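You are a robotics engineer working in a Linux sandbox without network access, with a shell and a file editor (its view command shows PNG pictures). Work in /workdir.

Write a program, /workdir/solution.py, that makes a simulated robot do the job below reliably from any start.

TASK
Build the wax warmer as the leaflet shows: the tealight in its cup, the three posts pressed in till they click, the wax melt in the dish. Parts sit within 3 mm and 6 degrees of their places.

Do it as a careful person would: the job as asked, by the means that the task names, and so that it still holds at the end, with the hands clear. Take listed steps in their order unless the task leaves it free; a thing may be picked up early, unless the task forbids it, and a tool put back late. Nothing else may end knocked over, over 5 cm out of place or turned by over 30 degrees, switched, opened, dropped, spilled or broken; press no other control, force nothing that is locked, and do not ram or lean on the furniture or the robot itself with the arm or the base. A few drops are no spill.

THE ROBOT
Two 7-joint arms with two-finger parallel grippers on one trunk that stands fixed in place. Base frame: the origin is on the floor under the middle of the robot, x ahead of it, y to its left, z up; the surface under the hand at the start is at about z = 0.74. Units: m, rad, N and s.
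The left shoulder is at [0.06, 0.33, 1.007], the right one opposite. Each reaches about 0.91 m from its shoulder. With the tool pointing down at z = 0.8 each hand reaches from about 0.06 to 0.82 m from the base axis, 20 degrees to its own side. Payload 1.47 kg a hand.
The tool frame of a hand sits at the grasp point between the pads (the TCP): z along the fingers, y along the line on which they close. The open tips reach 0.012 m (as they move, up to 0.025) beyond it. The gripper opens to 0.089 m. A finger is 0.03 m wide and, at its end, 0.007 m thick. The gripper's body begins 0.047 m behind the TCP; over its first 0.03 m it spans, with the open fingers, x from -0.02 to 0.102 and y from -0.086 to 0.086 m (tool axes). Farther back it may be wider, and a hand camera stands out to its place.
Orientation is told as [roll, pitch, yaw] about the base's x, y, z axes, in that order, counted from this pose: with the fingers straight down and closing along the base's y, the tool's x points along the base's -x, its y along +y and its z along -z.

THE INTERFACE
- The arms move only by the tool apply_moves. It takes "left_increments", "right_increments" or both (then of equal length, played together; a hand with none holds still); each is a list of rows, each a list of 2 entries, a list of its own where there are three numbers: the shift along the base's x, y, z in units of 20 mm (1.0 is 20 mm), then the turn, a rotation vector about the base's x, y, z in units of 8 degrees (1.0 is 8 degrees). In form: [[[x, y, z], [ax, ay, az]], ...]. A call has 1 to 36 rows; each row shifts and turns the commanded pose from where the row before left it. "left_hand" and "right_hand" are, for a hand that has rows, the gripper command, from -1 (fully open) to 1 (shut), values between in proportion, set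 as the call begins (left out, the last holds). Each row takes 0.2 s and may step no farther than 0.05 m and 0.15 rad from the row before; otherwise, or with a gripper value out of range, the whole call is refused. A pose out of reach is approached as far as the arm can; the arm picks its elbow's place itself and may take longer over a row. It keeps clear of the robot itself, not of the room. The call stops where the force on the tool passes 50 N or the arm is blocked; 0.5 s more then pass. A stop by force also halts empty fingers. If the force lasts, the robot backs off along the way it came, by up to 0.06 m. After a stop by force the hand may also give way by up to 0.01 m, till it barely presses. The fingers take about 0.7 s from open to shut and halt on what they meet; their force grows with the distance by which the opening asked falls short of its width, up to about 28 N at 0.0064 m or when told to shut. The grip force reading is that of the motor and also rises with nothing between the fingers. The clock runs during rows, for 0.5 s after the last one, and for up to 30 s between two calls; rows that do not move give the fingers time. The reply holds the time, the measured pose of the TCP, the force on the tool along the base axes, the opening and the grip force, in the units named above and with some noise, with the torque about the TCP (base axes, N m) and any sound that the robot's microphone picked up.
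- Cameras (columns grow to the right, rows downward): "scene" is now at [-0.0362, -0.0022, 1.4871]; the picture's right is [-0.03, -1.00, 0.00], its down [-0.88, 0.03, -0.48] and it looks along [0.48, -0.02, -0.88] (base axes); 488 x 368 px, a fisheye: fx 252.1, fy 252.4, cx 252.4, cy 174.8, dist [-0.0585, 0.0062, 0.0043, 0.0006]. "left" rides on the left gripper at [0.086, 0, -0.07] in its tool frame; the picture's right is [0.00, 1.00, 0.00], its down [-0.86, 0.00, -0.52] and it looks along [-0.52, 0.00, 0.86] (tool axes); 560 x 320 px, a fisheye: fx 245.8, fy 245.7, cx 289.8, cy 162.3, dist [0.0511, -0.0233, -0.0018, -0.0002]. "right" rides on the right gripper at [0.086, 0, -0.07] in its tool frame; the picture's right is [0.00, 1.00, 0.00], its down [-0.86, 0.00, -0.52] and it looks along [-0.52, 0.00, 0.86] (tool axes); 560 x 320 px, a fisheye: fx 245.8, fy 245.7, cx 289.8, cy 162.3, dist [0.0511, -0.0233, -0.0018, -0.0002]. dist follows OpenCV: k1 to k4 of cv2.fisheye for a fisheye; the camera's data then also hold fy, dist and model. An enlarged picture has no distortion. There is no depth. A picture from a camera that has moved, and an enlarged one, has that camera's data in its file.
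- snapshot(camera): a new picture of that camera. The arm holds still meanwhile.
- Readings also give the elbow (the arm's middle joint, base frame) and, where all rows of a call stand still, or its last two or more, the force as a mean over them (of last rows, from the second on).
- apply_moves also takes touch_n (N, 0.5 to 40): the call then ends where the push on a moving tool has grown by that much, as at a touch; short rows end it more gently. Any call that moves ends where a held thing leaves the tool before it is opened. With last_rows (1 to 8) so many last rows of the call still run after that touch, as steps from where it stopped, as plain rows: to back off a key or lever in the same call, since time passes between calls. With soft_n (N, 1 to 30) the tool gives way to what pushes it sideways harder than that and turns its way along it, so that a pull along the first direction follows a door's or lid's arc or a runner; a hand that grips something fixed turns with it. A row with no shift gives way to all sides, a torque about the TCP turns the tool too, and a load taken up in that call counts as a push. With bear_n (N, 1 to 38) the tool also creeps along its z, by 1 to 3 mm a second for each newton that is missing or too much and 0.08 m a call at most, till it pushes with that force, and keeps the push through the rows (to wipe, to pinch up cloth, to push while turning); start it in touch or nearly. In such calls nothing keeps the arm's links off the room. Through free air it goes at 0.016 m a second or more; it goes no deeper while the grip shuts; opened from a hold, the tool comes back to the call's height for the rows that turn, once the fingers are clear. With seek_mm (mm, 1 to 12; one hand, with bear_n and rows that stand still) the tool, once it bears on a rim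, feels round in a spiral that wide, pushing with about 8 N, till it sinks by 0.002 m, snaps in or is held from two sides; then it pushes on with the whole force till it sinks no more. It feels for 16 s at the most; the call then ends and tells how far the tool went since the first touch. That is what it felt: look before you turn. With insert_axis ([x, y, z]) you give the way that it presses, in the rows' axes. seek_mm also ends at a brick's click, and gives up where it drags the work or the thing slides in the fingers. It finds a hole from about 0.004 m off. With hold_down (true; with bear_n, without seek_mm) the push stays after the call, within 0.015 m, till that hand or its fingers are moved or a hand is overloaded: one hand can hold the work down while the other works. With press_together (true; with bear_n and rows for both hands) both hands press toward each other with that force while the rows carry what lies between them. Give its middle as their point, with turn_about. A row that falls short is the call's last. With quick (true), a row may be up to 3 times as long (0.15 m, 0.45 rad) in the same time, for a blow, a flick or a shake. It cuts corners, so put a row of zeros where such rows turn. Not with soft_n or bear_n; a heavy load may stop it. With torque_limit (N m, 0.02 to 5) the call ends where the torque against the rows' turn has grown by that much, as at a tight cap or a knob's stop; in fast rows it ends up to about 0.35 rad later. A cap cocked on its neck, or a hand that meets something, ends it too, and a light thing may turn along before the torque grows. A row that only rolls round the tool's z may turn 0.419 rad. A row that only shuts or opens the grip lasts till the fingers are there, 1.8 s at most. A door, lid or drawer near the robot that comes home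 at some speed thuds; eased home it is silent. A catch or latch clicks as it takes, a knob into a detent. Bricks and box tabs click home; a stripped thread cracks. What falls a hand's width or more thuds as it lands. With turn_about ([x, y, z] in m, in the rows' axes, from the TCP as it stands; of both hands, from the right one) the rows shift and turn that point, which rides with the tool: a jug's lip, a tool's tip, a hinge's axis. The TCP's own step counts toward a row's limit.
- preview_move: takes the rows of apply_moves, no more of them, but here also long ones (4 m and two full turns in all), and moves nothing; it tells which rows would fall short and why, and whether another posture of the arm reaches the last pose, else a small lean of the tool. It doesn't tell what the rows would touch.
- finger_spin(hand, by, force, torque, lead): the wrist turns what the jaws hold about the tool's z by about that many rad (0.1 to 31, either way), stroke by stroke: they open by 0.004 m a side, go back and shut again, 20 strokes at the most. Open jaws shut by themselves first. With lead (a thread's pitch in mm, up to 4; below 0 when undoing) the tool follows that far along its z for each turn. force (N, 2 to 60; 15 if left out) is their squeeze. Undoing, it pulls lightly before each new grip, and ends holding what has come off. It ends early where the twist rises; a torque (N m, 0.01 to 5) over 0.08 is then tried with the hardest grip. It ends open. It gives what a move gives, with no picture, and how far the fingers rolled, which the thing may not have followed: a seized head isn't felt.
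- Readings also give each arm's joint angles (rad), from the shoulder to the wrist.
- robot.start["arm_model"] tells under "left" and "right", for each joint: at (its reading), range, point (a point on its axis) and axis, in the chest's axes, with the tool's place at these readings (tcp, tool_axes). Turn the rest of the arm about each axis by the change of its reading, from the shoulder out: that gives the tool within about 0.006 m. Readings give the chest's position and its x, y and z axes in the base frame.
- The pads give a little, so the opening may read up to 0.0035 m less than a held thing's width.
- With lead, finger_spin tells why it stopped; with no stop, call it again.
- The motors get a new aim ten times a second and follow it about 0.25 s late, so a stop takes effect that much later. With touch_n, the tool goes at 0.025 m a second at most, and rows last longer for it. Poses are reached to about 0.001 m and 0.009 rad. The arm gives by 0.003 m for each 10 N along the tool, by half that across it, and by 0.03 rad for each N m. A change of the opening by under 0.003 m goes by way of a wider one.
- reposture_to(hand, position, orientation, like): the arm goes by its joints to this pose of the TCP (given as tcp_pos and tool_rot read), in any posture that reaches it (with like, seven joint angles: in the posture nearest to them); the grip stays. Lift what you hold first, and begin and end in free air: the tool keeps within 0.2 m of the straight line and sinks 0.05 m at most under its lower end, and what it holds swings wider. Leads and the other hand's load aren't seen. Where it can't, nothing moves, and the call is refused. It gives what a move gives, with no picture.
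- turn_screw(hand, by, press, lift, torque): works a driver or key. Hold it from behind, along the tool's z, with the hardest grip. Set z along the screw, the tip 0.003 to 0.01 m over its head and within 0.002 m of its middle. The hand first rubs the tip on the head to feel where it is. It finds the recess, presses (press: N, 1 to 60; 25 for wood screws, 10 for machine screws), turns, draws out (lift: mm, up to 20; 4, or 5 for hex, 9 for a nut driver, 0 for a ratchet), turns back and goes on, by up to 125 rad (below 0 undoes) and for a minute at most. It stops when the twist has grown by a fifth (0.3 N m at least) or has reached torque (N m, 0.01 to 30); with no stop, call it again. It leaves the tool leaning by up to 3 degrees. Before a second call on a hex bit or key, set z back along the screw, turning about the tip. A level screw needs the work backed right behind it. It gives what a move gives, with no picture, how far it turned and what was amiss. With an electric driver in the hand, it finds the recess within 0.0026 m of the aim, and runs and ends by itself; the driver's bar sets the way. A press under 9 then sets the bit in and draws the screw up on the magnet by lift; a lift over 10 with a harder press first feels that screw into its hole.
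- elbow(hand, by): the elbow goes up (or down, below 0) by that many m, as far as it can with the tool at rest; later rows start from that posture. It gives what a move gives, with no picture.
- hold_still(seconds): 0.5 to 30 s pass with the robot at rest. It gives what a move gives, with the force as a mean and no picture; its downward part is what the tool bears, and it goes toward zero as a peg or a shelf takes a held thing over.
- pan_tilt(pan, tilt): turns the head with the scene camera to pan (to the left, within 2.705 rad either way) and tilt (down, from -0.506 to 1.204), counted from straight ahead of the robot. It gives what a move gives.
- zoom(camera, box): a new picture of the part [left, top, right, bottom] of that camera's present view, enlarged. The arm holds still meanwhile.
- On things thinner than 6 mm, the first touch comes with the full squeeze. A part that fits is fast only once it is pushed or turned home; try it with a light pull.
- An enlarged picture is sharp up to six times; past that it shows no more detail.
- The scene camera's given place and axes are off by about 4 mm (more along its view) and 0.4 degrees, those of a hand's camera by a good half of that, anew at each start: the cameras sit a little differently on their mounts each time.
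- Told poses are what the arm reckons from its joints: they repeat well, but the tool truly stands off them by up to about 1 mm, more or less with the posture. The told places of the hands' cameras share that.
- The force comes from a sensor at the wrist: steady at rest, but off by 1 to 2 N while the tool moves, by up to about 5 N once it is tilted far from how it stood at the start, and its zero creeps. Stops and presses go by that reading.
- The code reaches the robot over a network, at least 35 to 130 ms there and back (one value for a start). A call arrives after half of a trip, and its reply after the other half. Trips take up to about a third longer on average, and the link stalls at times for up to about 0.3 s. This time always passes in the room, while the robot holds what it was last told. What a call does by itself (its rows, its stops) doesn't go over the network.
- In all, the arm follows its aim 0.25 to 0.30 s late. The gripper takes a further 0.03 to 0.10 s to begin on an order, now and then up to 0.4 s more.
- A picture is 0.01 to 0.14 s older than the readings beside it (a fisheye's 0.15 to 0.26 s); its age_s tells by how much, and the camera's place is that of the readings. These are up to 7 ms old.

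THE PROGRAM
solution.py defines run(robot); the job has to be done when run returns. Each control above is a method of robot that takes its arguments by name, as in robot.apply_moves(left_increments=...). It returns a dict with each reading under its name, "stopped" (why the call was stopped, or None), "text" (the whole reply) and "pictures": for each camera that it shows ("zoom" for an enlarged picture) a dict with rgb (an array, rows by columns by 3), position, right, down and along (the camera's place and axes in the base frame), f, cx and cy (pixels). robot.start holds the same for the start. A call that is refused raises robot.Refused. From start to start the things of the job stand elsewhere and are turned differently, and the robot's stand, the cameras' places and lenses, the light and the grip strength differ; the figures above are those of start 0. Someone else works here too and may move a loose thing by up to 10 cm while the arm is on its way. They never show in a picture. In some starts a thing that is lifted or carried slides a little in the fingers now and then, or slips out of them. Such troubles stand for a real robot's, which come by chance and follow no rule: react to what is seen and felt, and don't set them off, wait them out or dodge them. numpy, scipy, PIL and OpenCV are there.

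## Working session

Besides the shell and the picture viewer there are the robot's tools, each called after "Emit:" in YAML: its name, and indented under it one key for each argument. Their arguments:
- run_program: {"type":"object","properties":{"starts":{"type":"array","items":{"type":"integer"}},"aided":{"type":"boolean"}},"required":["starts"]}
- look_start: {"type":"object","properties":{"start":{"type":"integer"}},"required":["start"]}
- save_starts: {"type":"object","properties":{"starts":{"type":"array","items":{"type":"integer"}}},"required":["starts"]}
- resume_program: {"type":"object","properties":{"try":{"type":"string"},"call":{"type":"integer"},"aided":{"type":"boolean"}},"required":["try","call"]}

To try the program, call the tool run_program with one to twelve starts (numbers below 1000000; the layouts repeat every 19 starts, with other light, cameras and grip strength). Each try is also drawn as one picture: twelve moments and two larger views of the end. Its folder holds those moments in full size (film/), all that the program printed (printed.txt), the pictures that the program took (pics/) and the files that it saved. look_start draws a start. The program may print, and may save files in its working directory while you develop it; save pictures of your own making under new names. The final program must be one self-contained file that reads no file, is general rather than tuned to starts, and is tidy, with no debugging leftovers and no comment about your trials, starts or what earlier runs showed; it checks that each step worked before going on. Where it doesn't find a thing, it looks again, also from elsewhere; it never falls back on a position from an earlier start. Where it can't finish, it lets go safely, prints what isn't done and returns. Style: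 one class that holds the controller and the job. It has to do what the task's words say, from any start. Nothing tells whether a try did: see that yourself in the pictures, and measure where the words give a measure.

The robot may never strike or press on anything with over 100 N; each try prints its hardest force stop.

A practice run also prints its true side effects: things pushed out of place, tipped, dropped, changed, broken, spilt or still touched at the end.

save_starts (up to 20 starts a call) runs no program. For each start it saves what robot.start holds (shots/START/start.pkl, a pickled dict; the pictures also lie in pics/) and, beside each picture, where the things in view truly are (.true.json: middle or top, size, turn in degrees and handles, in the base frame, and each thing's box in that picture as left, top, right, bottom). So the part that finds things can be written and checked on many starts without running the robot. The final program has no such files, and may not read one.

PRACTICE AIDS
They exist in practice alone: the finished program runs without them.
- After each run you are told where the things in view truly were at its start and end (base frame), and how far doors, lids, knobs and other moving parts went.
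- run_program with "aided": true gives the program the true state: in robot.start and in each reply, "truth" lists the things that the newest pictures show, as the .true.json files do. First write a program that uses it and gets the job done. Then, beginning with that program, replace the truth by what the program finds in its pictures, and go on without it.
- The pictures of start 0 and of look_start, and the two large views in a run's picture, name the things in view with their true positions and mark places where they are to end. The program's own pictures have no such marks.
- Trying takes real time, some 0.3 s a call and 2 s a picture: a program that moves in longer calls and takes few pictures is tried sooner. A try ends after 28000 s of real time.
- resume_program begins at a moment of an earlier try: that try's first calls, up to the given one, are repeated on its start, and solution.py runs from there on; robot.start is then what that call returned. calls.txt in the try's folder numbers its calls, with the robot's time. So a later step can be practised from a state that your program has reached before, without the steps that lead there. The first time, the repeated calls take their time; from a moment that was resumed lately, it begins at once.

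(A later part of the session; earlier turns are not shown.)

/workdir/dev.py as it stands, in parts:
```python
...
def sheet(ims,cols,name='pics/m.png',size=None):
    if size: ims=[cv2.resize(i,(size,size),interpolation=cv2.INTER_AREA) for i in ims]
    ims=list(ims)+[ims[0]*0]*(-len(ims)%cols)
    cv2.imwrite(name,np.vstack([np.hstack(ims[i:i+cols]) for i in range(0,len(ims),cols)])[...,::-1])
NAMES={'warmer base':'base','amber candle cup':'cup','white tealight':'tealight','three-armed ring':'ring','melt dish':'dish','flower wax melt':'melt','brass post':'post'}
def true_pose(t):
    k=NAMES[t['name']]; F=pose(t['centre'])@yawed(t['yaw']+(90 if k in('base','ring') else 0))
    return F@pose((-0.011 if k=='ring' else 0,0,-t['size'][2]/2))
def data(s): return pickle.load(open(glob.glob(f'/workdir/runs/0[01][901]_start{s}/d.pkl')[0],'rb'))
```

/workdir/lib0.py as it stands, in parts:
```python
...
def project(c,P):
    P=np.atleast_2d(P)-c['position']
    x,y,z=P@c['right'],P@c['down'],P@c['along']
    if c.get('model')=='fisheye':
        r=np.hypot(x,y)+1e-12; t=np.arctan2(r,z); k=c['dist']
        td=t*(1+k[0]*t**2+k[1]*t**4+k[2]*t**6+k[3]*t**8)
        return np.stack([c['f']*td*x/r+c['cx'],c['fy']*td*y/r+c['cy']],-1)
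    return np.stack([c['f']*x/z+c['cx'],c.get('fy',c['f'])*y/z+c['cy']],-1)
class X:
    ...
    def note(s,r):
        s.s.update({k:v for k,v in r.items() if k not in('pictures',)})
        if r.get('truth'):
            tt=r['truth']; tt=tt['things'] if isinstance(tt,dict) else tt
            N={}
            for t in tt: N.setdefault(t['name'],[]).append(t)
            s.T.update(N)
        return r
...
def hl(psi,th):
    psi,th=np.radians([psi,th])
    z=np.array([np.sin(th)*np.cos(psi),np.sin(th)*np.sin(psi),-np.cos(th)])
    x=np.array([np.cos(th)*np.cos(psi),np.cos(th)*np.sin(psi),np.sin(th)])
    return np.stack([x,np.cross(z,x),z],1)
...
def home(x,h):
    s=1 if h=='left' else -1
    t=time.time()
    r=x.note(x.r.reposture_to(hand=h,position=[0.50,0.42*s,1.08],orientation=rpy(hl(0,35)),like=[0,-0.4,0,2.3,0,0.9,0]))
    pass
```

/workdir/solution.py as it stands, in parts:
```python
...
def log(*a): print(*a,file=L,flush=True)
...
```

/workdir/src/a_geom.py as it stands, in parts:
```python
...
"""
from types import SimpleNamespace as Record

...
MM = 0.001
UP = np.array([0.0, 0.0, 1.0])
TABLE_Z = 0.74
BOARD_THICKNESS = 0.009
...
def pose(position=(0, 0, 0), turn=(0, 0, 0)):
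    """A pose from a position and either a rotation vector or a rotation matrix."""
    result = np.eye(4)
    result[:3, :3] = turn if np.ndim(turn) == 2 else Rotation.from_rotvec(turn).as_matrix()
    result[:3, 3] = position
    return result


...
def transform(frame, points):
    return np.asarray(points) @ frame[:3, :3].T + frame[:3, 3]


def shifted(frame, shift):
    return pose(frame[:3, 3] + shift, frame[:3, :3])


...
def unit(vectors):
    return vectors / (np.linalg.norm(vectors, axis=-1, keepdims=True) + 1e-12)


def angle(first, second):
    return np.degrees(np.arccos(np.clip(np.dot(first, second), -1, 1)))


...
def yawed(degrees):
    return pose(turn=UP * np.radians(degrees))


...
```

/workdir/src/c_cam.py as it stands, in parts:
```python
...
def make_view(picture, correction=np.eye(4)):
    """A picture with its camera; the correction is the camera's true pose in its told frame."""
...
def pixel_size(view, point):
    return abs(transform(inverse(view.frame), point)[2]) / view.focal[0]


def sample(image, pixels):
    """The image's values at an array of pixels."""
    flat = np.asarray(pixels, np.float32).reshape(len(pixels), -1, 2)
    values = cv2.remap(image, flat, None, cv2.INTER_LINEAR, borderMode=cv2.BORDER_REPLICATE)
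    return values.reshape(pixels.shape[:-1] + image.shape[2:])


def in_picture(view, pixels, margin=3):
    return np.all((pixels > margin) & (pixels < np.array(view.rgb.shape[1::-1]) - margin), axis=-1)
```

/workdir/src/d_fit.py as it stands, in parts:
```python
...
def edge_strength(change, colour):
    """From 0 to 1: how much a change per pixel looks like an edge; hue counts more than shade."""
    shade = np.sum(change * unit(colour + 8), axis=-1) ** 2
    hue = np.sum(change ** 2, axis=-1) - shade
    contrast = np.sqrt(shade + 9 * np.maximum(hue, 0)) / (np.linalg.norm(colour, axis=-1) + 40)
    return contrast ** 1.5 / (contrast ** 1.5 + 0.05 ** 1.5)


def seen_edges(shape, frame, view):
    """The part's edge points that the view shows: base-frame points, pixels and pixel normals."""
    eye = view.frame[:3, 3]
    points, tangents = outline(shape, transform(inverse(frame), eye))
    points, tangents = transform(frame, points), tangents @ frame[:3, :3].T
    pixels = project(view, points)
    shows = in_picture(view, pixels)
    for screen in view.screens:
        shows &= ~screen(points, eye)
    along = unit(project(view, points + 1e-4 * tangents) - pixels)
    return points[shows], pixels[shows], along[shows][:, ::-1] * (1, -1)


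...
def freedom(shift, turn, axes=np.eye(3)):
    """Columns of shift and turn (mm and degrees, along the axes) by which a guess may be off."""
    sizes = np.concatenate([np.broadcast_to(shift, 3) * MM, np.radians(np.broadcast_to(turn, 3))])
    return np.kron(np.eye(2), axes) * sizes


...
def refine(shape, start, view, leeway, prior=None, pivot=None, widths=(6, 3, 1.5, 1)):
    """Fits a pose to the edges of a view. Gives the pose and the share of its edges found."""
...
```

```bash
cd /workdir && mv src/e_arm.py src/f_arm.py && cat > src/e_find.py <<'E'


# ---------------------------------------------------------------------------- finding things

# The middle and the tolerance of log(red / green), log(green / blue) and log(brightness).
COLOURS = {
    "base": ((0.04, 0.08, 5.3), (0.10, 0.12, 0.7)),
    "cup": ((0.62, 0.90, 4.3), (0.22, 0.50, 0.9)),
    "tealight": ((0.03, 0.08, 5.4), (0.10, 0.12, 0.6)),
    "post": ((0.42, 1.15, 4.3), (0.20, 0.55, 1.0)),
    "ring": ((0.04, 0.06, 3.7), (0.20, 0.28, 0.65)),
    "dish": ((-0.52, 0.02, 4.5), (0.38, 0.15, 1.0)),
    "melt": ((0.60, -0.20, 4.9), (0.32, 0.20, 0.9)),
}
CELL = 0.002
CHART_CORNER = np.array([0.2, -0.72])
CHART_CELLS = CHART_CORNER + CELL * np.moveaxis(np.mgrid[:440, :720], 0, -1)


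def tints(rgb):
    logs = np.log(rgb + 12)
    return np.stack([logs[..., 0] - logs[..., 1], logs[..., 1] - logs[..., 2], logs.mean(axis=-1)], axis=-1)


def likeness(tint, kind):
    middle, tolerance = np.float32(COLOURS[kind])
    return 1 / (1 + np.sum(((tint - middle) / tolerance) ** 6, axis=-1))


def extent(kind):
    """The radius and the height of a part."""
    return np.max([solid.profile.max(axis=0) + (np.hypot(*solid.at[:2]), solid.at[2]) for solid in SHAPES[kind]], axis=0)


@cache
def skin(kind):
    """Points spread over a part's surface."""
    points = []
    for solid in SHAPES[kind]:
        for low, high in zip(solid.profile, np.roll(solid.profile, -1, axis=0)):
            for radius, height in np.linspace(low, high, int(np.linalg.norm(high - low) / 0.008 + 0.8), endpoint=False):
                turns = np.linspace(0, 2 * np.pi, int(radius / 0.0012), endpoint=False)
                points += [solid.at + (radius * np.cos(turn), radius * np.sin(turn), height) for turn in turns]
    return np.array(points)


def attitudes(kind, tilts):
    """Turned poses, close enough together that one of them is near any with such a tilt."""
    radius, height = extent(kind)
    yaws = range(0, 120, 10) if kind in ("base", "ring") else [0]
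    for tilt in tilts:
        count = int(1 + np.sin(np.radians(tilt)) * np.hypot(radius, height / 2) / 0.0013)
        for azimuth in np.linspace(0, 2 * np.pi, count, endpoint=False):
            tipped = pose(turn=np.radians(tilt) * np.array([np.cos(azimuth), np.sin(azimuth), 0]))
            yield from (tipped @ yawed(yaw) @ pose(-UP * height / 2) for yaw in yaws)


def resting_guesses(kind, tilts, eye, point):
    """Poses of a part that rests on the table or a board with its middle on the ray to a point."""
    for attitude in attitudes(kind, tilts):
        height = TABLE_Z + BOARD_THICKNESS / 2 - transform(attitude, skin(kind))[:, 2].min()
        yield shifted(attitude, eye + (point - eye) * (height - eye[2]) / (point[2] - eye[2]))


def evidence_maps(view, kind, scale):
    """A shrunk picture's edges by their direction in eight maps, and a ninth of the part's colour."""
    small = cv2.resize(view.rgb, None, fx=scale, fy=scale, interpolation=cv2.INTER_AREA)
    down, across = np.gradient(small, axis=(0, 1))
    colour = cv2.blur(small, (5, 5))
    edges = [edge_strength(0.6 * (across * np.cos(turn) + down * np.sin(turn)), colour)
             for turn in np.arange(8) * np.pi / 8]
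    maps = [cv2.GaussianBlur(cv2.dilate(np.maximum(edges[k] - edges[k - 4], 0), None), (0, 0), 0.8) for k in range(8)]
    return np.float32(maps + [likeness(tints(small), kind)])


def colour_share(kind, frame, view):
    points = transform(frame, skin(kind))
    pixels = project(view, points)
    shows = in_picture(view, pixels) & ~screened(view, points)
    return float(likeness(tints(sample(view.rgb, pixels[shows])), kind).mean()) if shows.any() else 0.0


def search(kind, guesses, view, reach, leeway, keep=4):
    """Slides the guessed poses over the view and refines the best. Gives a pose and its score."""
    guesses = list(guesses)
    size = pixel_size(view, guesses[0][:3, 3])
    scale = min(1.0, 0.8 * MM and size / (0.8 * MM))
    span = int(reach / size * scale)
    maps = np.pad(evidence_maps(view, kind, scale), ((0, 0), (span, span), (span, span)))
    windows = np.lib.stride_tricks.sliding_window_view(maps, (2 * span + 1,) * 2, axis=(1, 2))
    ranked = []
    for guess in guesses:
        _, pixels, normals = seen_edges(SHAPES[kind], guess, view)
        inner = project(view, transform(guess, skin(kind)[::3]))
        inner = inner[in_picture(view, inner)]
        if len(pixels) < 15 or not len(inner):
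            continue
        layers = np.round(np.arctan2(normals[:, 1], normals[:, 0]) * 8 / np.pi).astype(int) % 8
        pixels, inner = (((spots + 0.5) * scale).astype(int) for spots in (pixels, inner))
        votes = (windows[layers, pixels[:, 1], pixels[:, 0]].mean(axis=0)
                 + 0.5 * windows[8, inner[:, 1], inner[:, 0]].mean(axis=0))
        row, column = np.unravel_index(votes.argmax(), votes.shape)
        slide = view.frame[:3, :2] @ (column - span, row - span) * size / scale
        ray = unit(guess[:3, 3] + slide - view.frame[:3, 3])
        ranked.append((votes.max(), shifted(guess, slide - ray * slide[2] / min(ray[2], -0.3))))
    fits = [(guesses[0], 0.0)]
    for _, guess in sorted(ranked, key=lambda entry: -entry[0])[:keep]:
        frame, score = refine(SHAPES[kind], guess, view, leeway, widths=np.geomspace(2.5 / scale, 1, 5))
        fits.append((frame, score * min(1.0, 0.3 + 1.4 * colour_share(kind, frame, view))))
    return max(fits, key=lambda entry: entry[1])


def chart(views, height):
    """The tints that the views show, laid out on a level; later views cover earlier ones."""
    points = np.dstack([CHART_CELLS, np.full(CHART_CELLS.shape[:2], height)])
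    result = np.zeros(points.shape, np.float32)
    for view in views:
        pixels = project(view, points)
        shows = in_picture(view, pixels)
        result[shows] = tints(sample(view.rgb, pixels)[shows])
    return result


def large_patches(mask, width, gap):
    """The regions of a mask that are at least so wide, once their gaps and holes are closed."""
    def disc(diameter):
        return cv2.getStructuringElement(cv2.MORPH_ELLIPSE, (int(diameter / CELL) | 1,) * 2)

    closed = cv2.morphologyEx(np.uint8(mask), cv2.MORPH_CLOSE, disc(gap))
    filled = np.uint8(ndimage.binary_fill_holes(closed))
    core = cv2.morphologyEx(filled, cv2.MORPH_OPEN, disc(width))
    return ndimage.binary_dilation(core, iterations=int(0.35 * width / CELL), mask=filled)


def relief(tint):
    """How high the things on the table may stand: cork boards, cloth, and white card or basket."""
    heights = np.zeros(tint.shape[:2])
    smooth = cv2.GaussianBlur(tint, (0, 0), 1.5)
    redder = (smooth - np.median(smooth[60:300, 160:560], axis=(0, 1))) @ (1, 0.5, -0.1)
    heights[large_patches((redder > 0.085) & (redder < 0.25), 0.05, 0.006)] = BOARD_THICKNESS
    heights[large_patches(tint[..., 0] < -0.15, 0.12, 0.004)] = 0.045
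    white = large_patches((tint[..., 1] < 0.22) & (np.abs(tint[..., 0] - 0.04) < 0.12) & (tint[..., 2] > 4.3), 0.16, 0.006)
    heights[white] = np.minimum(0.015 + 2.2 * CELL * ndimage.distance_transform_edt(white), 0.27)[white]
    return TABLE_Z + heights


def likely_spots(tint, kind, allowed, count):
    """The chart's places where a patch of the part's colour and size stands out the most."""
    size = max(extent(kind)[0], 0.012) / CELL
    alike = likeness(tint, kind) * allowed
    standing_out = cv2.GaussianBlur(alike, (0, 0), 0.6 * size) - 0.7 * cv2.GaussianBlur(alike, (0, 0), 1.5 * size)
    peaks = (standing_out == ndimage.maximum_filter(standing_out, int(0.05 / CELL))) & (standing_out > 0.04)
    return CHART_CELLS[peaks][np.argsort(-standing_out[peaks])[:count]]
E
sed -i 's/^from types import/from functools import cache\nfrom types import/' src/a_geom.py
sed -i 's/min(1.0, 0.8 \* MM and size/min(1.0, size/' src/e_find.py
python - <<'E'
import re
p='/workdir/src/d_fit.py'; s=open(p).read()
s=s.replace("""    shows = in_picture(view, pixels)
    for screen in view.screens:
        shows &= ~screen(points, eye)
""","""    shows = in_picture(view, pixels) & ~screened(view, points)
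""")
s=s.replace('''def seen_edges(''','''def screened(view, points):
    """Which points are hidden from the view by other things."""
    hidden = np.zeros(len(points), bool)
    for screen in view.screens:
        hidden |= screen(points, view.frame[:3, 3])
    return hidden


def seen_edges(''')
open(p,'w').write(s)
E
cat > t2.py <<'E'
from dev import *
ims=[]
for s in range(19):
    D=data(s); V=[make_view(p) for p in [D['scene']]+D['tiles']]
    t=time.time(); C=chart(V,0.745); H=relief(C); 
    l=C[...,2]; g=l+(C[...,1]-C[...,0])/3; im=(np.exp(np.dstack([g+C[...,0],g,g-C[...,1]]))-12).clip(0,255).astype(np.uint8)
    for lv,c in((0.745,(0,0,255)),(0.752,(255,0,0))):
        m=np.uint8(H>lv); im[cv2.morphologyEx(m,cv2.MORPH_GRADIENT,np.ones((3,3)))>0]=c
    ims.append(cv2.resize(im[::-1,::-1],None,fx=.55,fy=.55,interpolation=cv2.INTER_AREA))
print(time.time()-t)
sheet(ims,4)
E
python t2.py
```

```text
0.35518455505371094
```

View /workdir/pics/m.png

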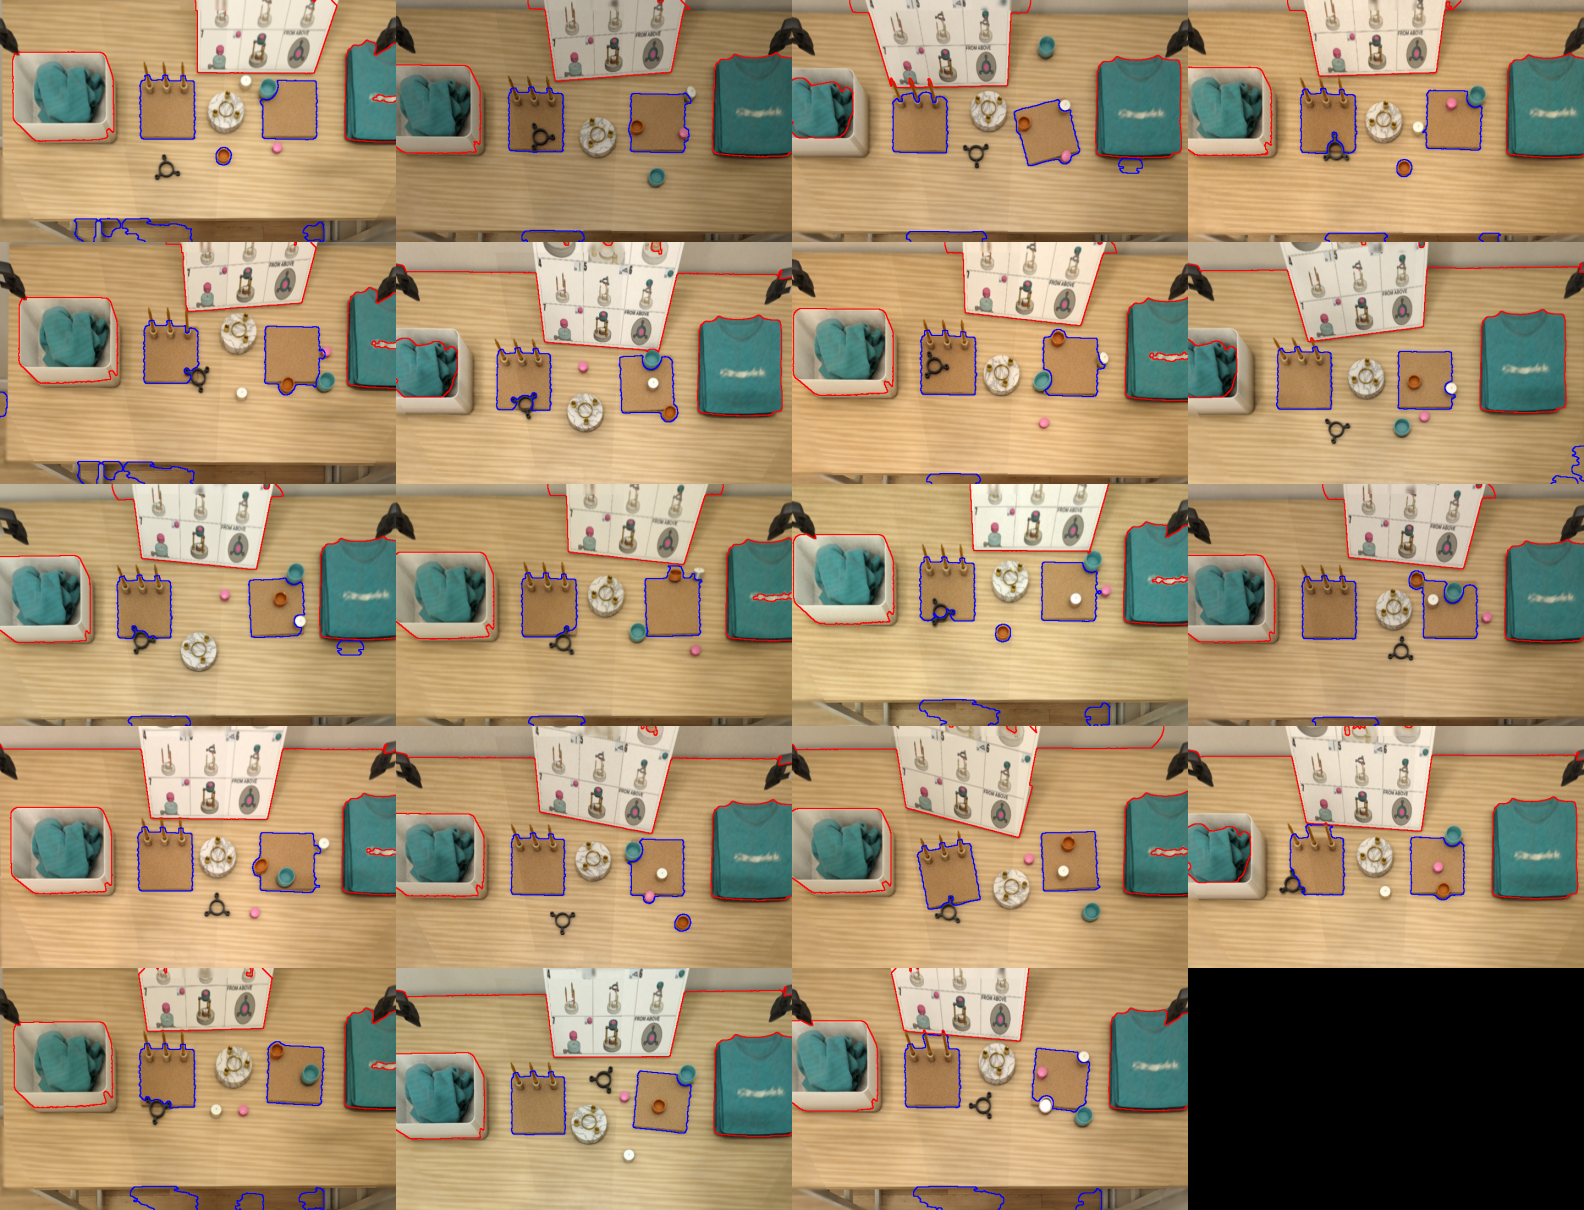

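```bash
cd /workdir && sed -i 's/np.array(\[0.2, -0.72\])/np.array([0.2, -0.9])/; s/:440, :720/:440, :900/; s/smooth\[60:300, 160:560\]/smooth[60:300, 250:650]/; s/(redder < 0.25), 0.05, 0.006/(redder < 0.25), 0.08, 0.006/' src/e_find.py
cat > t4.py <<'E'
from dev import *
COL={}
for s in map(int,sys.argv[1:]):
    D=data(s); V=[make_view(p) for p in [D['scene']]+D['tiles']]
    t=time.time(); C=chart(V,0.745); H=relief(C); out=[]; off=0
    for n,k in NAMES.items():
        res=[]
        for xy in likely_spots(C,k,H<0.78,8 if k=='post' else 3):
            P=np.r_[xy,0.745]; v=min(V[1:],key=lambda v:np.linalg.norm(project(v,P)-244))
            tilts=(0,) if k in('base','post') else (0,12,22)
            res.append(search(k,resting_guesses(k,tilts,v.frame[:3,3],P),v,0.04 if k=='post' else 0.02,freedom([8,8,3],[1,1,5] if len(tilts)==1 else 8)))
        TT=[true_pose(t) for t in D['T'][n]]
        good=[];bad=[0]
        for i,(f,sc) in enumerate(res):
            e=[(f[:3,3]-T[:3,3])*1000-off for T in TT]; j=np.argmin(np.linalg.norm(e,axis=1))
            if np.linalg.norm(e[j])<20: good.append((j,sc,e[j],i,angle(f[:3,2],UP)-D['T'][n][j]['tilt']))
            else: bad.append(sc)
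        for j in range(len(TT)):
            g=max([g for g in good if g[0]==j],key=lambda g:g[1],default=None)
            out.append(f"{k[:4]} MISS" if g is None else f"{k[:2]}#{g[3]} {g[1]:.2f}/{max(bad):.2f} {g[2][0]:.0f},{g[2][1]:.0f},{g[2][2]:.0f} t{g[4]:.0f}")
        if k=='base' and g: off=g[2]
    print(s,'|'.join(out),f'{time.time()-t:.0f}s',flush=True)
E
export OMP_NUM_THREADS=1; (python t4.py 0 1 2 3 4 5 6 7 8 9 > o1 2>&1 &  python t4.py 10 11 12 13 14 15 16 17 18 > o2 2>&1; wait); cat o1 o2
```

```text
0 ba#1 0.57/0.14 2,3,3 t0|cu#0 0.53/0.15 -3,-1,3 t2|te#1 0.56/0.36 0,1,1 t2|ring MISS|di#0 0.59/0.28 6,-1,-5 t2|me#0 0.77/0.00 0,-1,0 t1|po#6 0.52/0.52 3,2,-10 t0|po#5 0.48/0.52 3,1,-10 t1|post MISS 13s
1 ba#2 0.64/0.08 6,4,3 t1|cu#0 0.60/0.18 2,-2,-5 t4|te#0 0.65/0.42 5,-0,-4 t1|ring MISS|di#0 0.59/0.18 -2,0,-0 t1|me#0 0.82/0.00 5,-3,-7 t2|po#5 0.61/0.27 11,4,-8 t0|po#7 0.59/0.27 10,3,-8 t0|po#6 0.50/0.27 3,2,-9 t1 12s
2 base MISS|cu#0 0.54/0.18 2,-2,-2 t6|te#0 0.67/0.40 6,-3,-5 t2|ring MISS|di#0 0.61/0.21 -2,-2,3 t2|me#0 0.74/0.00 3,1,1 t-6|po#4 0.52/0.21 4,-1,-6 t0|po#5 0.54/0.21 3,-1,-6 t1|po#6 0.53/0.21 3,-1,-6 t0 13s
3 ba#1 0.61/0.05 -0,2,6 t0|cu#0 0.60/0.20 -0,0,-2 t1|te#0 0.60/0.36 0,-1,-2 t2|ring MISS|di#0 0.62/0.00 7,-5,-7 t2|me#0 0.84/0.00 10,-5,-11 t1|po#7 0.59/0.56 13,7,-12 t0|post MISS|po#5 0.53/0.56 10,3,-11 t0 14s
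4 ba#1 0.62/0.15 -6,-9,-0 t1|cu#0 0.62/0.24 -1,-0,-1 t-9|te#0 0.58/0.35 -3,2,4 t4|ring MISS|di#0 0.64/0.00 -5,4,5 t-0|me#0 0.78/0.00 -5,3,4 t2|po#7 0.57/0.52 5,1,-5 t0|po#6 0.49/0.52 -0,-0,-7 t1|post MISS 16s
5 ba#1 0.63/0.20 -1,3,-6 t1|cu#0 0.60/0.17 -8,3,8 t-8|te#0 0.68/0.39 -3,-1,1 t3|ring MISS|di#0 0.63/0.17 -5,0,2 t1|me#0 0.73/0.00 -8,-1,9 t3|po#6 0.50/0.18 -4,-4,1 t1|po#4 0.62/0.18 0,-1,1 t0|po#3 0.61/0.18 0,-1,1 t0 15s
6 ba#0 0.62/0.04 2,-6,2 t0|cu#0 0.64/0.16 2,-1,-3 t7|te#0 0.64/0.38 1,0,-4 t1|ring MISS|di#0 0.63/0.18 -3,-4,3 t0|me#0 0.78/0.00 -3,2,1 t1|po#7 0.59/0.24 11,2,-8 t0|po#4 0.55/0.24 8,1,-7 t1|po#6 0.49/0.24 2,0,-9 t1 13s
7 ba#0 0.59/0.14 2,-7,-1 t0|cu#0 0.57/0.17 4,-0,-6 t4|te#0 0.73/0.37 5,-1,-4 t2|ring MISS|di#0 0.58/0.16 -1,1,3 t0|me#0 0.79/0.00 -2,0,5 t1|po#4 0.50/0.22 -3,-2,-4 t1|po#6 0.50/0.22 -3,-1,-4 t1|po#3 0.50/0.22 -3,-1,-5 t0 12s
8 base MISS|cu#0 0.58/0.15 5,-8,-2 t7|te#0 0.66/0.32 9,-10,-5 t1|ring MISS|di#0 0.63/0.19 7,-9,-2 t2|me#0 0.75/0.00 -2,-8,4 t2|po#6 0.56/0.17 3,-8,-6 t0|po#1 0.50/0.17 -3,-10,-6 t1|po#4 0.47/0.17 -3,-8,-6 t1 14s
9 ba#0 0.59/0.04 3,4,2 t0|cu#0 0.54/0.18 1,-2,-3 t2|teal MISS|ring MISS|di#0 0.58/0.16 -2,-1,0 t0|me#0 0.74/0.00 -2,1,1 t1|po#7 0.56/0.19 9,5,-9 t0|po#1 0.54/0.19 6,3,-7 t0|po#6 0.47/0.19 1,2,-9 t1 15s
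10 ba#0 0.58/0.15 11,-2,2 t0|cu#0 0.48/0.15 -2,0,0 t3|te#0 0.69/0.29 4,-1,-4 t1|ring MISS|di#0 0.65/0.14 10,-4,-8 t2|me#0 0.77/0.00 -1,1,2 t1|po#5 0.53/0.19 1,0,-8 t0|po#4 0.48/0.19 1,-0,-9 t1|po#6 0.51/0.19 5,1,-7 t0 13s
11 base MISS|cu#0 0.56/0.19 -5,2,2 t4|te#0 0.65/0.35 -1,1,-2 t2|ring MISS|di#0 0.64/0.20 0,1,-2 t1|me#0 0.77/0.00 -4,3,4 t2|po#5 0.59/0.29 2,4,-5 t0|po#4 0.53/0.29 -4,1,-5 t1|po#7 0.57/0.29 0,2,-5 t0 13s
12 ba#0 0.60/0.18 10,11,2 t0|cu#0 0.52/0.17 -1,-2,-1 t-7|te#0 0.59/0.35 -2,1,2 t2|ring MISS|di#0 0.60/0.00 0,-1,-1 t2|me#0 0.77/0.00 -3,-0,2 t1|po#6 0.58/0.54 6,3,-7 t0|po#7 0.50/0.54 15,4,-7 t0|post MISS 13s
13 ba#2 0.58/0.00 -4,1,-6 t1|cu#0 0.58/0.18 -5,5,9 t6|te#0 0.68/0.41 -1,2,1 t3|ring MISS|di#0 0.59/0.13 -1,0,-0 t1|me#0 0.72/0.00 -4,2,8 t-8|po#7 0.55/0.24 -3,-4,1 t1|po#4 0.59/0.24 -0,-1,1 t0|po#5 0.58/0.24 -1,-1,1 t0 12s
14 ba#0 0.61/0.17 5,2,3 t1|cu#0 0.63/0.16 4,-3,-4 t5|te#1 0.70/0.40 6,-4,-8 t1|ring MISS|di#0 0.61/0.00 -1,-2,-0 t1|me#0 0.82/0.00 1,-1,1 t0|po#3 0.57/0.21 6,4,-8 t1|po#2 0.54/0.21 5,3,-8 t1|po#7 0.56/0.21 6,2,-8 t1 14s
15 ba#1 0.60/0.23 -3,-3,-2 t1|cu#0 0.58/0.17 2,-0,-4 t5|te#0 0.61/0.35 -5,-0,5 t3|ring MISS|di#0 0.63/0.13 -1,2,0 t3|me#0 0.82/0.00 2,-0,-3 t1|po#6 0.51/0.18 -3,-1,-2 t2|po#5 0.60/0.18 3,2,-4 t0|po#4 0.50/0.18 -4,-0,-2 t2 15s
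16 ba#0 0.61/0.17 4,4,2 t0|cu#0 0.61/0.19 9,-2,-8 t6|te#1 0.57/0.29 -4,-0,2 t3|ring MISS|di#0 0.65/0.27 9,-4,-7 t1|me#0 0.80/0.00 -2,-0,2 t1|po#3 0.56/0.56 4,3,-7 t0|post MISS|po#5 0.52/0.56 18,3,-8 t1 13s
17 base MISS|cu#0 0.60/0.14 13,-4,-7 t4|te#2 0.59/0.31 3,-1,6 t4|ring MISS|di#0 0.64/0.16 13,-4,-2 t1|me#0 0.80/0.00 5,-1,4 t2|po#5 0.58/0.17 8,-1,-5 t1|po#3 0.59/0.17 8,-1,-5 t1|po#6 0.59/0.17 8,-1,-5 t1 13s
18 ba#2 0.63/0.10 2,3,4 t0|cup MISS|te#0 0.70/0.69 9,-4,-9 t2|ring MISS|di#0 0.63/0.34 0,-0,-1 t2|me#0 0.84/0.00 8,-3,-9 t0|po#5 0.52/0.56 3,2,-9 t1|po#4 0.52/0.56 2,2,-11 t1|post MISS 13s
```

```bash
cd /workdir && cat > t3.py <<'E'
from dev import *
R={}
for s in range(0,19,2):
    D=data(s); T=D['T']
    for n,p in D['parts']:
        k=NAMES[n]; v=make_view(p); t=T[n][0]
        if t['tilt']>2: continue
        f,sc=search(k,[true_pose(t)],v,0.02,freedom([8,8,3],[1,1,3]))
        P=transform(f,skin(k)*[.8,.8,.8]+[0,0,.1*extent(k)[1]]) if k!='ring' else transform(f,skin(k))
        if k=='post': P=P[P[:,2]>f[2,3]+.025]
        R.setdefault(k,[]).append(tints(sample(v.rgb,project(v,P))))
out,T0=pickle.load(open('runs/007_start7/top.pkl','rb')); F0=pickle.load(open('F.pkl','rb'))
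for (n,i),f in F0.items():
    k=NAMES[n]; v=make_view(out[n][i]); P=transform(f,skin(k)*[.9,.9,.8]+[0,0,.1*extent(k)[1]]) if k!='ring' else transform(f,skin(k))
    R.setdefault(k+str(i),[]).append(tints(sample(v.rgb,project(v,P))))
for k in sorted(R): print(k,np.percentile(np.concatenate(R[k]),[15,50,85],axis=0).T.round(2).tolist())
E
python t3.py
```

```text
base [[0.03, 0.06, 0.22], [0.07, 0.1, 0.77], [4.75, 5.28, 5.46]]
base0 [[0.04, 0.05, 0.27], [0.09, 0.1, 0.93], [4.57, 5.07, 5.31]]
base1 [[0.02, 0.04, 0.13], [0.05, 0.07, 0.27], [4.88, 5.27, 5.5]]
base2 [[0.04, 0.05, 0.25], [0.07, 0.09, 0.82], [4.53, 5.06, 5.28]]
cup [[0.54, 0.64, 0.78], [0.81, 1.02, 1.41], [3.89, 4.32, 4.67]]
cup0 [[0.55, 0.66, 0.83], [0.6, 0.94, 1.28], [3.67, 4.19, 4.45]]
cup1 [[0.05, 0.49, 0.66], [0.03, 0.43, 0.93], [4.23, 4.5, 5.45]]
cup2 [[0.52, 0.66, 0.87], [0.57, 0.83, 1.22], [3.59, 4.2, 4.61]]
dish [[-0.66, -0.48, -0.37], [0.01, 0.03, 0.07], [4.55, 4.77, 4.92]]
dish0 [[-0.65, -0.38, -0.3], [0.03, 0.05, 0.08], [4.34, 4.67, 4.84]]
dish1 [[-0.68, -0.65, -0.04], [0.0, 0.01, 0.02], [4.38, 4.47, 5.51]]
dish2 [[-0.68, -0.24, -0.14], [0.02, 0.03, 0.04], [4.32, 4.89, 5.1]]
melt [[0.5, 0.56, 0.68], [-0.22, -0.18, -0.13], [4.85, 5.23, 5.3]]
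melt0 [[0.59, 0.63, 0.67], [-0.24, -0.22, -0.09], [4.74, 4.97, 5.08]]
melt1 [[0.49, 0.57, 0.59], [-0.23, -0.22, -0.18], [5.09, 5.16, 5.24]]
melt2 [[0.52, 0.58, 0.66], [-0.22, -0.21, -0.02], [4.68, 5.1, 5.18]]
post [[0.4, 0.48, 0.58], [0.9, 1.3, 1.45], [4.1, 4.3, 4.48]]
ring [[0.05, 0.13, 0.2], [0.06, 0.17, 0.3], [3.86, 4.23, 4.56]]
ring0 [[0.05, 0.13, 0.2], [0.06, 0.16, 0.3], [3.81, 4.16, 4.51]]
ring1 [[0.02, 0.11, 0.16], [0.04, 0.16, 0.23], [4.31, 4.68, 4.78]]
ring2 [[0.05, 0.12, 0.18], [0.06, 0.15, 0.29], [3.84, 4.21, 4.58]]
tealight [[0.0, 0.02, 0.21], [0.06, 0.09, 0.4], [4.91, 5.52, 5.56]]
tealight0 [[0.03, 0.04, 0.29], [0.1, 0.11, 0.44], [4.75, 5.48, 5.53]]
tealight1 [[0.03, 0.03, 0.03], [0.08, 0.09, 0.09], [5.38, 5.4, 5.45]]
tealight2 [[0.0, 0.01, 0.04], [0.06, 0.08, 0.1], [5.35, 5.55, 5.56]]
```

```bash
cd /workdir && python - <<'E'
p='/workdir/src/e_find.py'; s=open(p).read()
s=s.replace('"ring": ((0.04, 0.06, 3.7), (0.20, 0.28, 0.65))','"ring": ((0.08, 0.10, 3.8), (0.18, 0.24, 0.85))')
s=s.replace('"post": ((0.42, 1.15, 4.3), (0.20, 0.55, 1.0))','"post": ((0.42, 1.20, 4.3), (0.20, 0.60, 1.0))')
s=s.replace('"cup": ((0.62, 0.90, 4.3), (0.22, 0.50, 0.9))','"cup": ((0.72, 0.95, 4.2), (0.25, 0.55, 0.9))')
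s=s.replace("""    size = max(extent(kind)[0], 0.012) / CELL
    alike = likeness(tint, kind) * allowed
""","""    size = max(SHAPES[kind][0].profile[:, 0].max(), 0.012) / CELL
    alike = likeness(tint, kind)
""")
s=s.replace("& (standing_out > 0.04)","& (standing_out > 0.03) & allowed")
open(p,'w').write(s)
E
cat > t5.py <<'E'
from dev import *
ims=[]
for s,k in [(0,'ring'),(2,'base'),(9,'tealight'),(18,'cup'),(0,'post'),(17,'base')]:
    D=data(s); V=[make_view(p) for p in [D['scene']]+D['tiles']]
    C=chart(V,0.745); H=relief(C)
    im=np.dstack([likeness(C,k)*255]*3).astype(np.uint8)
    for xy in likely_spots(C,k,H<0.78,6): cv2.circle(im,tuple(int(a) for a in ((xy-CHART_CORNER)/CELL)[::-1]),4,(255,0,0),-1)
    ims.append(cv2.resize(im[::-1,::-1],None,fx=.7,fy=.7,interpolation=cv2.INTER_AREA))
sheet(ims,2)
E
python t5.py
```

```text
(no output)
```

View /workdir/pics/m.png

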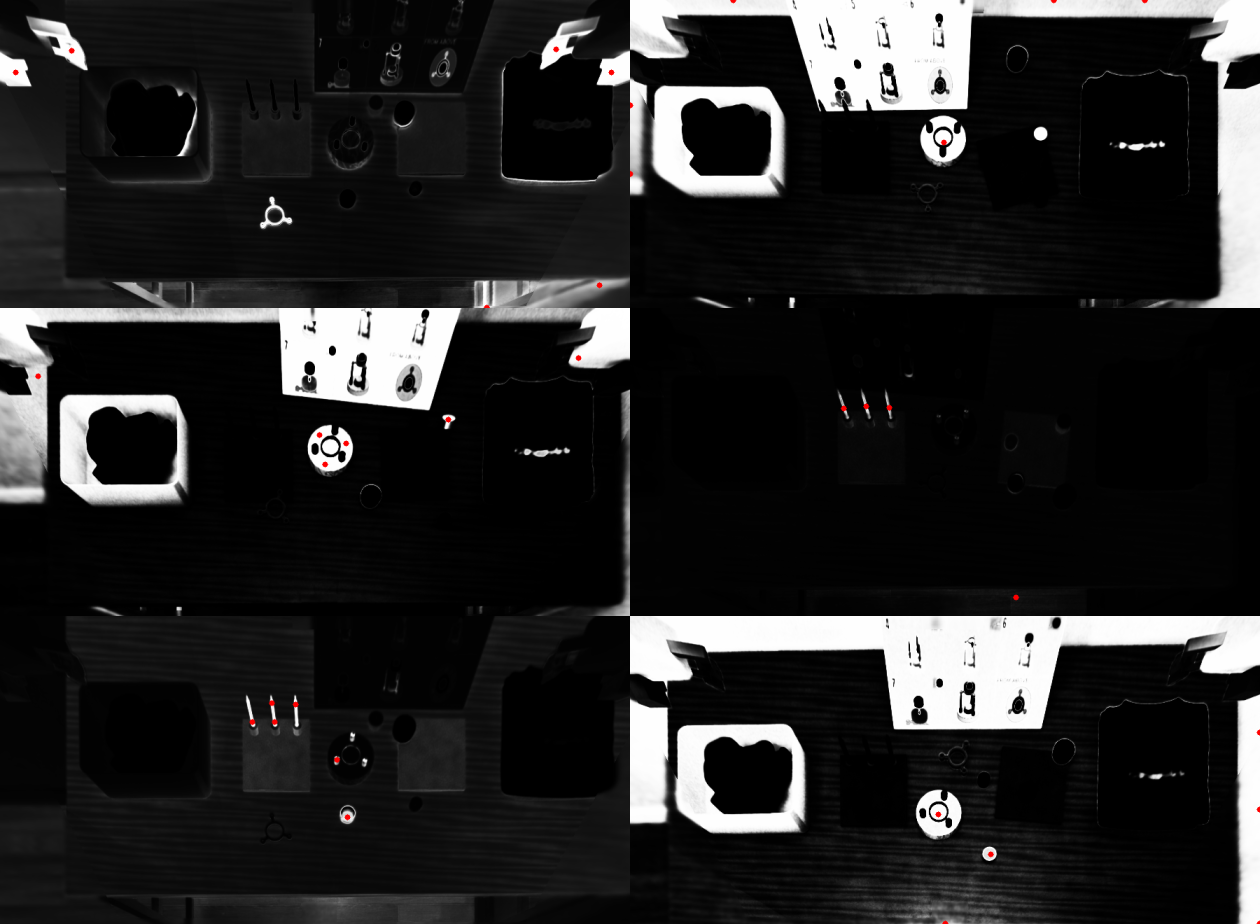

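```bash
cd /workdir && cat > t5.py <<'E'
from dev import *
ims=[]
for s in range(19):
    D=data(s)
    for n,p in D['parts']:
        t=D['T'][n][0]
        if t['tilt']>2:
            v=make_view(p); c=project(v,np.array(t['centre'])).astype(int)
            im=cv2.resize(np.array(p['rgb'])[c[1]-80:c[1]+80,c[0]-80:c[0]+80].astype(np.uint8),None,fx=1.5,fy=1.5)
            cv2.putText(im,f"{s} {t['tilt']}",(3,15),0,.5,(0,0,255)); ims.append(im)
sheet(ims,6)
E
python t5.py
```

```text
(no output)
```

View /workdir/pics/m.png

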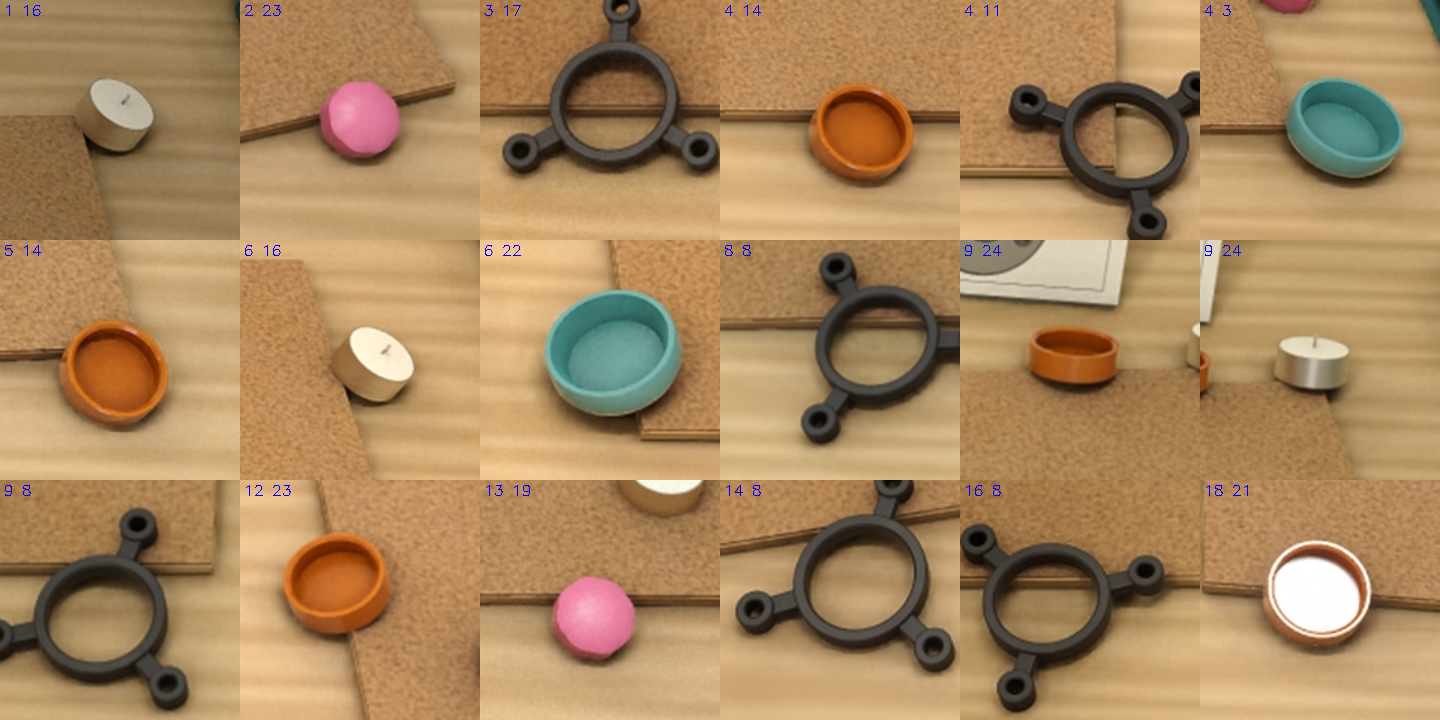

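```bash
cd /workdir && cat lib0.py > solution.py && cat >> solution.py <<'E'

np.set_printoptions(precision=2,suppress=True,linewidth=200)
L=open('log.txt','w')
def log(*a): print(*a,file=L,flush=True)
def run(robot):
    x=X(robot); h='right'
    home(x,'left'); home(x,'right')
    log(robot.start['arm_model']['right'])
    cp=np.array([0.5,-0.42,1.08]); cR=hl(0,35)
    def go(p,R,tail=2,step=0.04,**kw):
        nonlocal cp,cR
        d=np.array(p)-cp; w=Rot.from_matrix(R@cR.T).as_rotvec()
        n=int(max(1,np.ceil(np.linalg.norm(d)/step),np.ceil(np.linalg.norm(w)/0.14)))
        r=x.note(robot.apply_moves(right_increments=[[list(d/n/0.02),list(np.degrees(w/n)/8)]]*n+[[[0,0,0],[0,0,0]]]*tail,**kw))
        cp,cR=np.array(p),R; q,Q=x.pose(h)
        log(d*1000,'err',(q-cp)*1000,np.degrees(Rot.from_matrix(Q@R.T).as_rotvec()),r[h+'_contact_force'],r['stopped'])
    for P,R in (([0.55,-0.05,0.93],hl(20,0)),([0.72,0.0,0.93],hl(30,30))):
        go(P,R); go(cp,R)
        for d in ([0,0,-15],[0,0,-10],[0,0,-5],[0,0,-5],[0.7,0,-3],[0,0.7,-3],[0,0,-5],[0.5,0,0],[-.5,0,0],[-.5,0,0],[0,-.5,0],[0,-.5,0],[0,0,-5],[0,0,10]): go(cp+np.array(d)/1000,R,step=0.003,touch_n=3)
E
```

```text
(no output)
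```

Emit:
run_program:
  starts: [17]
  aided: true

```text
start 17: the program ran to its end; ended at 55 s after 34 calls; force stops 0; side effects: none; picture: runs/015_start17/film.png
truly, at the start (base frame, m): warmer base middle [0.497, 0.019, 0.76], turned 9.0 degrees; amber candle cup middle [0.556, -0.23, 0.756], turned 118.0 degrees; white tealight middle [0.385, -0.124, 0.752], turned 158.0 degrees; three-armed ring middle [0.666, -0.024, 0.745], turned -4.0 degrees; melt dish middle [0.66, -0.327, 0.761], turned 138.0 degrees; flower wax melt middle [0.6, -0.11, 0.749], turned -130.0 degrees; brass post middle [0.637, 0.265, 0.794], turned 90.0 degrees; brass post middle [0.637, 0.205, 0.794], turned 90.0 degrees; brass post middle [0.637, 0.145, 0.794], turned 90.0 degrees; dish board middle [0.584, -0.247, 0.744], turned -96.0 degrees; post board middle [0.575, 0.205, 0.754], turned -90.0 degrees; teal t-shirt middle [0.573, 0.534, 0.79], its own corners (two of the hem, then the upper outer ends) [[0.672, 0.491, 0.746], [0.64, 0.51, 0.745], [0.67, 0.574, 0.775], [0.67, 0.559, 0.748]], the middle of its top edge [0.514, 0.556, 0.822], 12% lying open
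truly, at the end (base frame, m): warmer base middle [0.497, 0.019, 0.76], turned 9.0 degrees; amber candle cup middle [0.556, -0.23, 0.756], turned 118.0 degrees; white tealight middle [0.385, -0.124, 0.752], turned 158.0 degrees; three-armed ring middle [0.666, -0.024, 0.745], turned -4.0 degrees; melt dish middle [0.66, -0.327, 0.761], turned 138.0 degrees; flower wax melt middle [0.6, -0.11, 0.749], turned -130.0 degrees; brass post middle [0.637, 0.265, 0.794], turned 90.0 degrees; brass post middle [0.637, 0.205, 0.794], turned 90.0 degrees; brass post middle [0.637, 0.145, 0.794], turned 90.0 degrees; wax warmer leaflet middle [0.845, -0.065, 0.873], turned -90.0 degrees; post board middle [0.575, 0.205, 0.754], turned -90.0 degrees; dish board middle [0.584, -0.247, 0.744], turned -96.0 degrees; teal t-shirt middle [0.573, 0.534, 0.79], its own corners (two of the hem, then the upper outer ends) [[0.672, 0.491, 0.746], [0.64, 0.51, 0.745], [0.67, 0.574, 0.775], [0.67, 0.559, 0.748]], the middle of its top edge [0.514, 0.556, 0.822], 12% lying open; washing basket middle [0.57, 0.54, 0.782], turned -90.0 degrees
```

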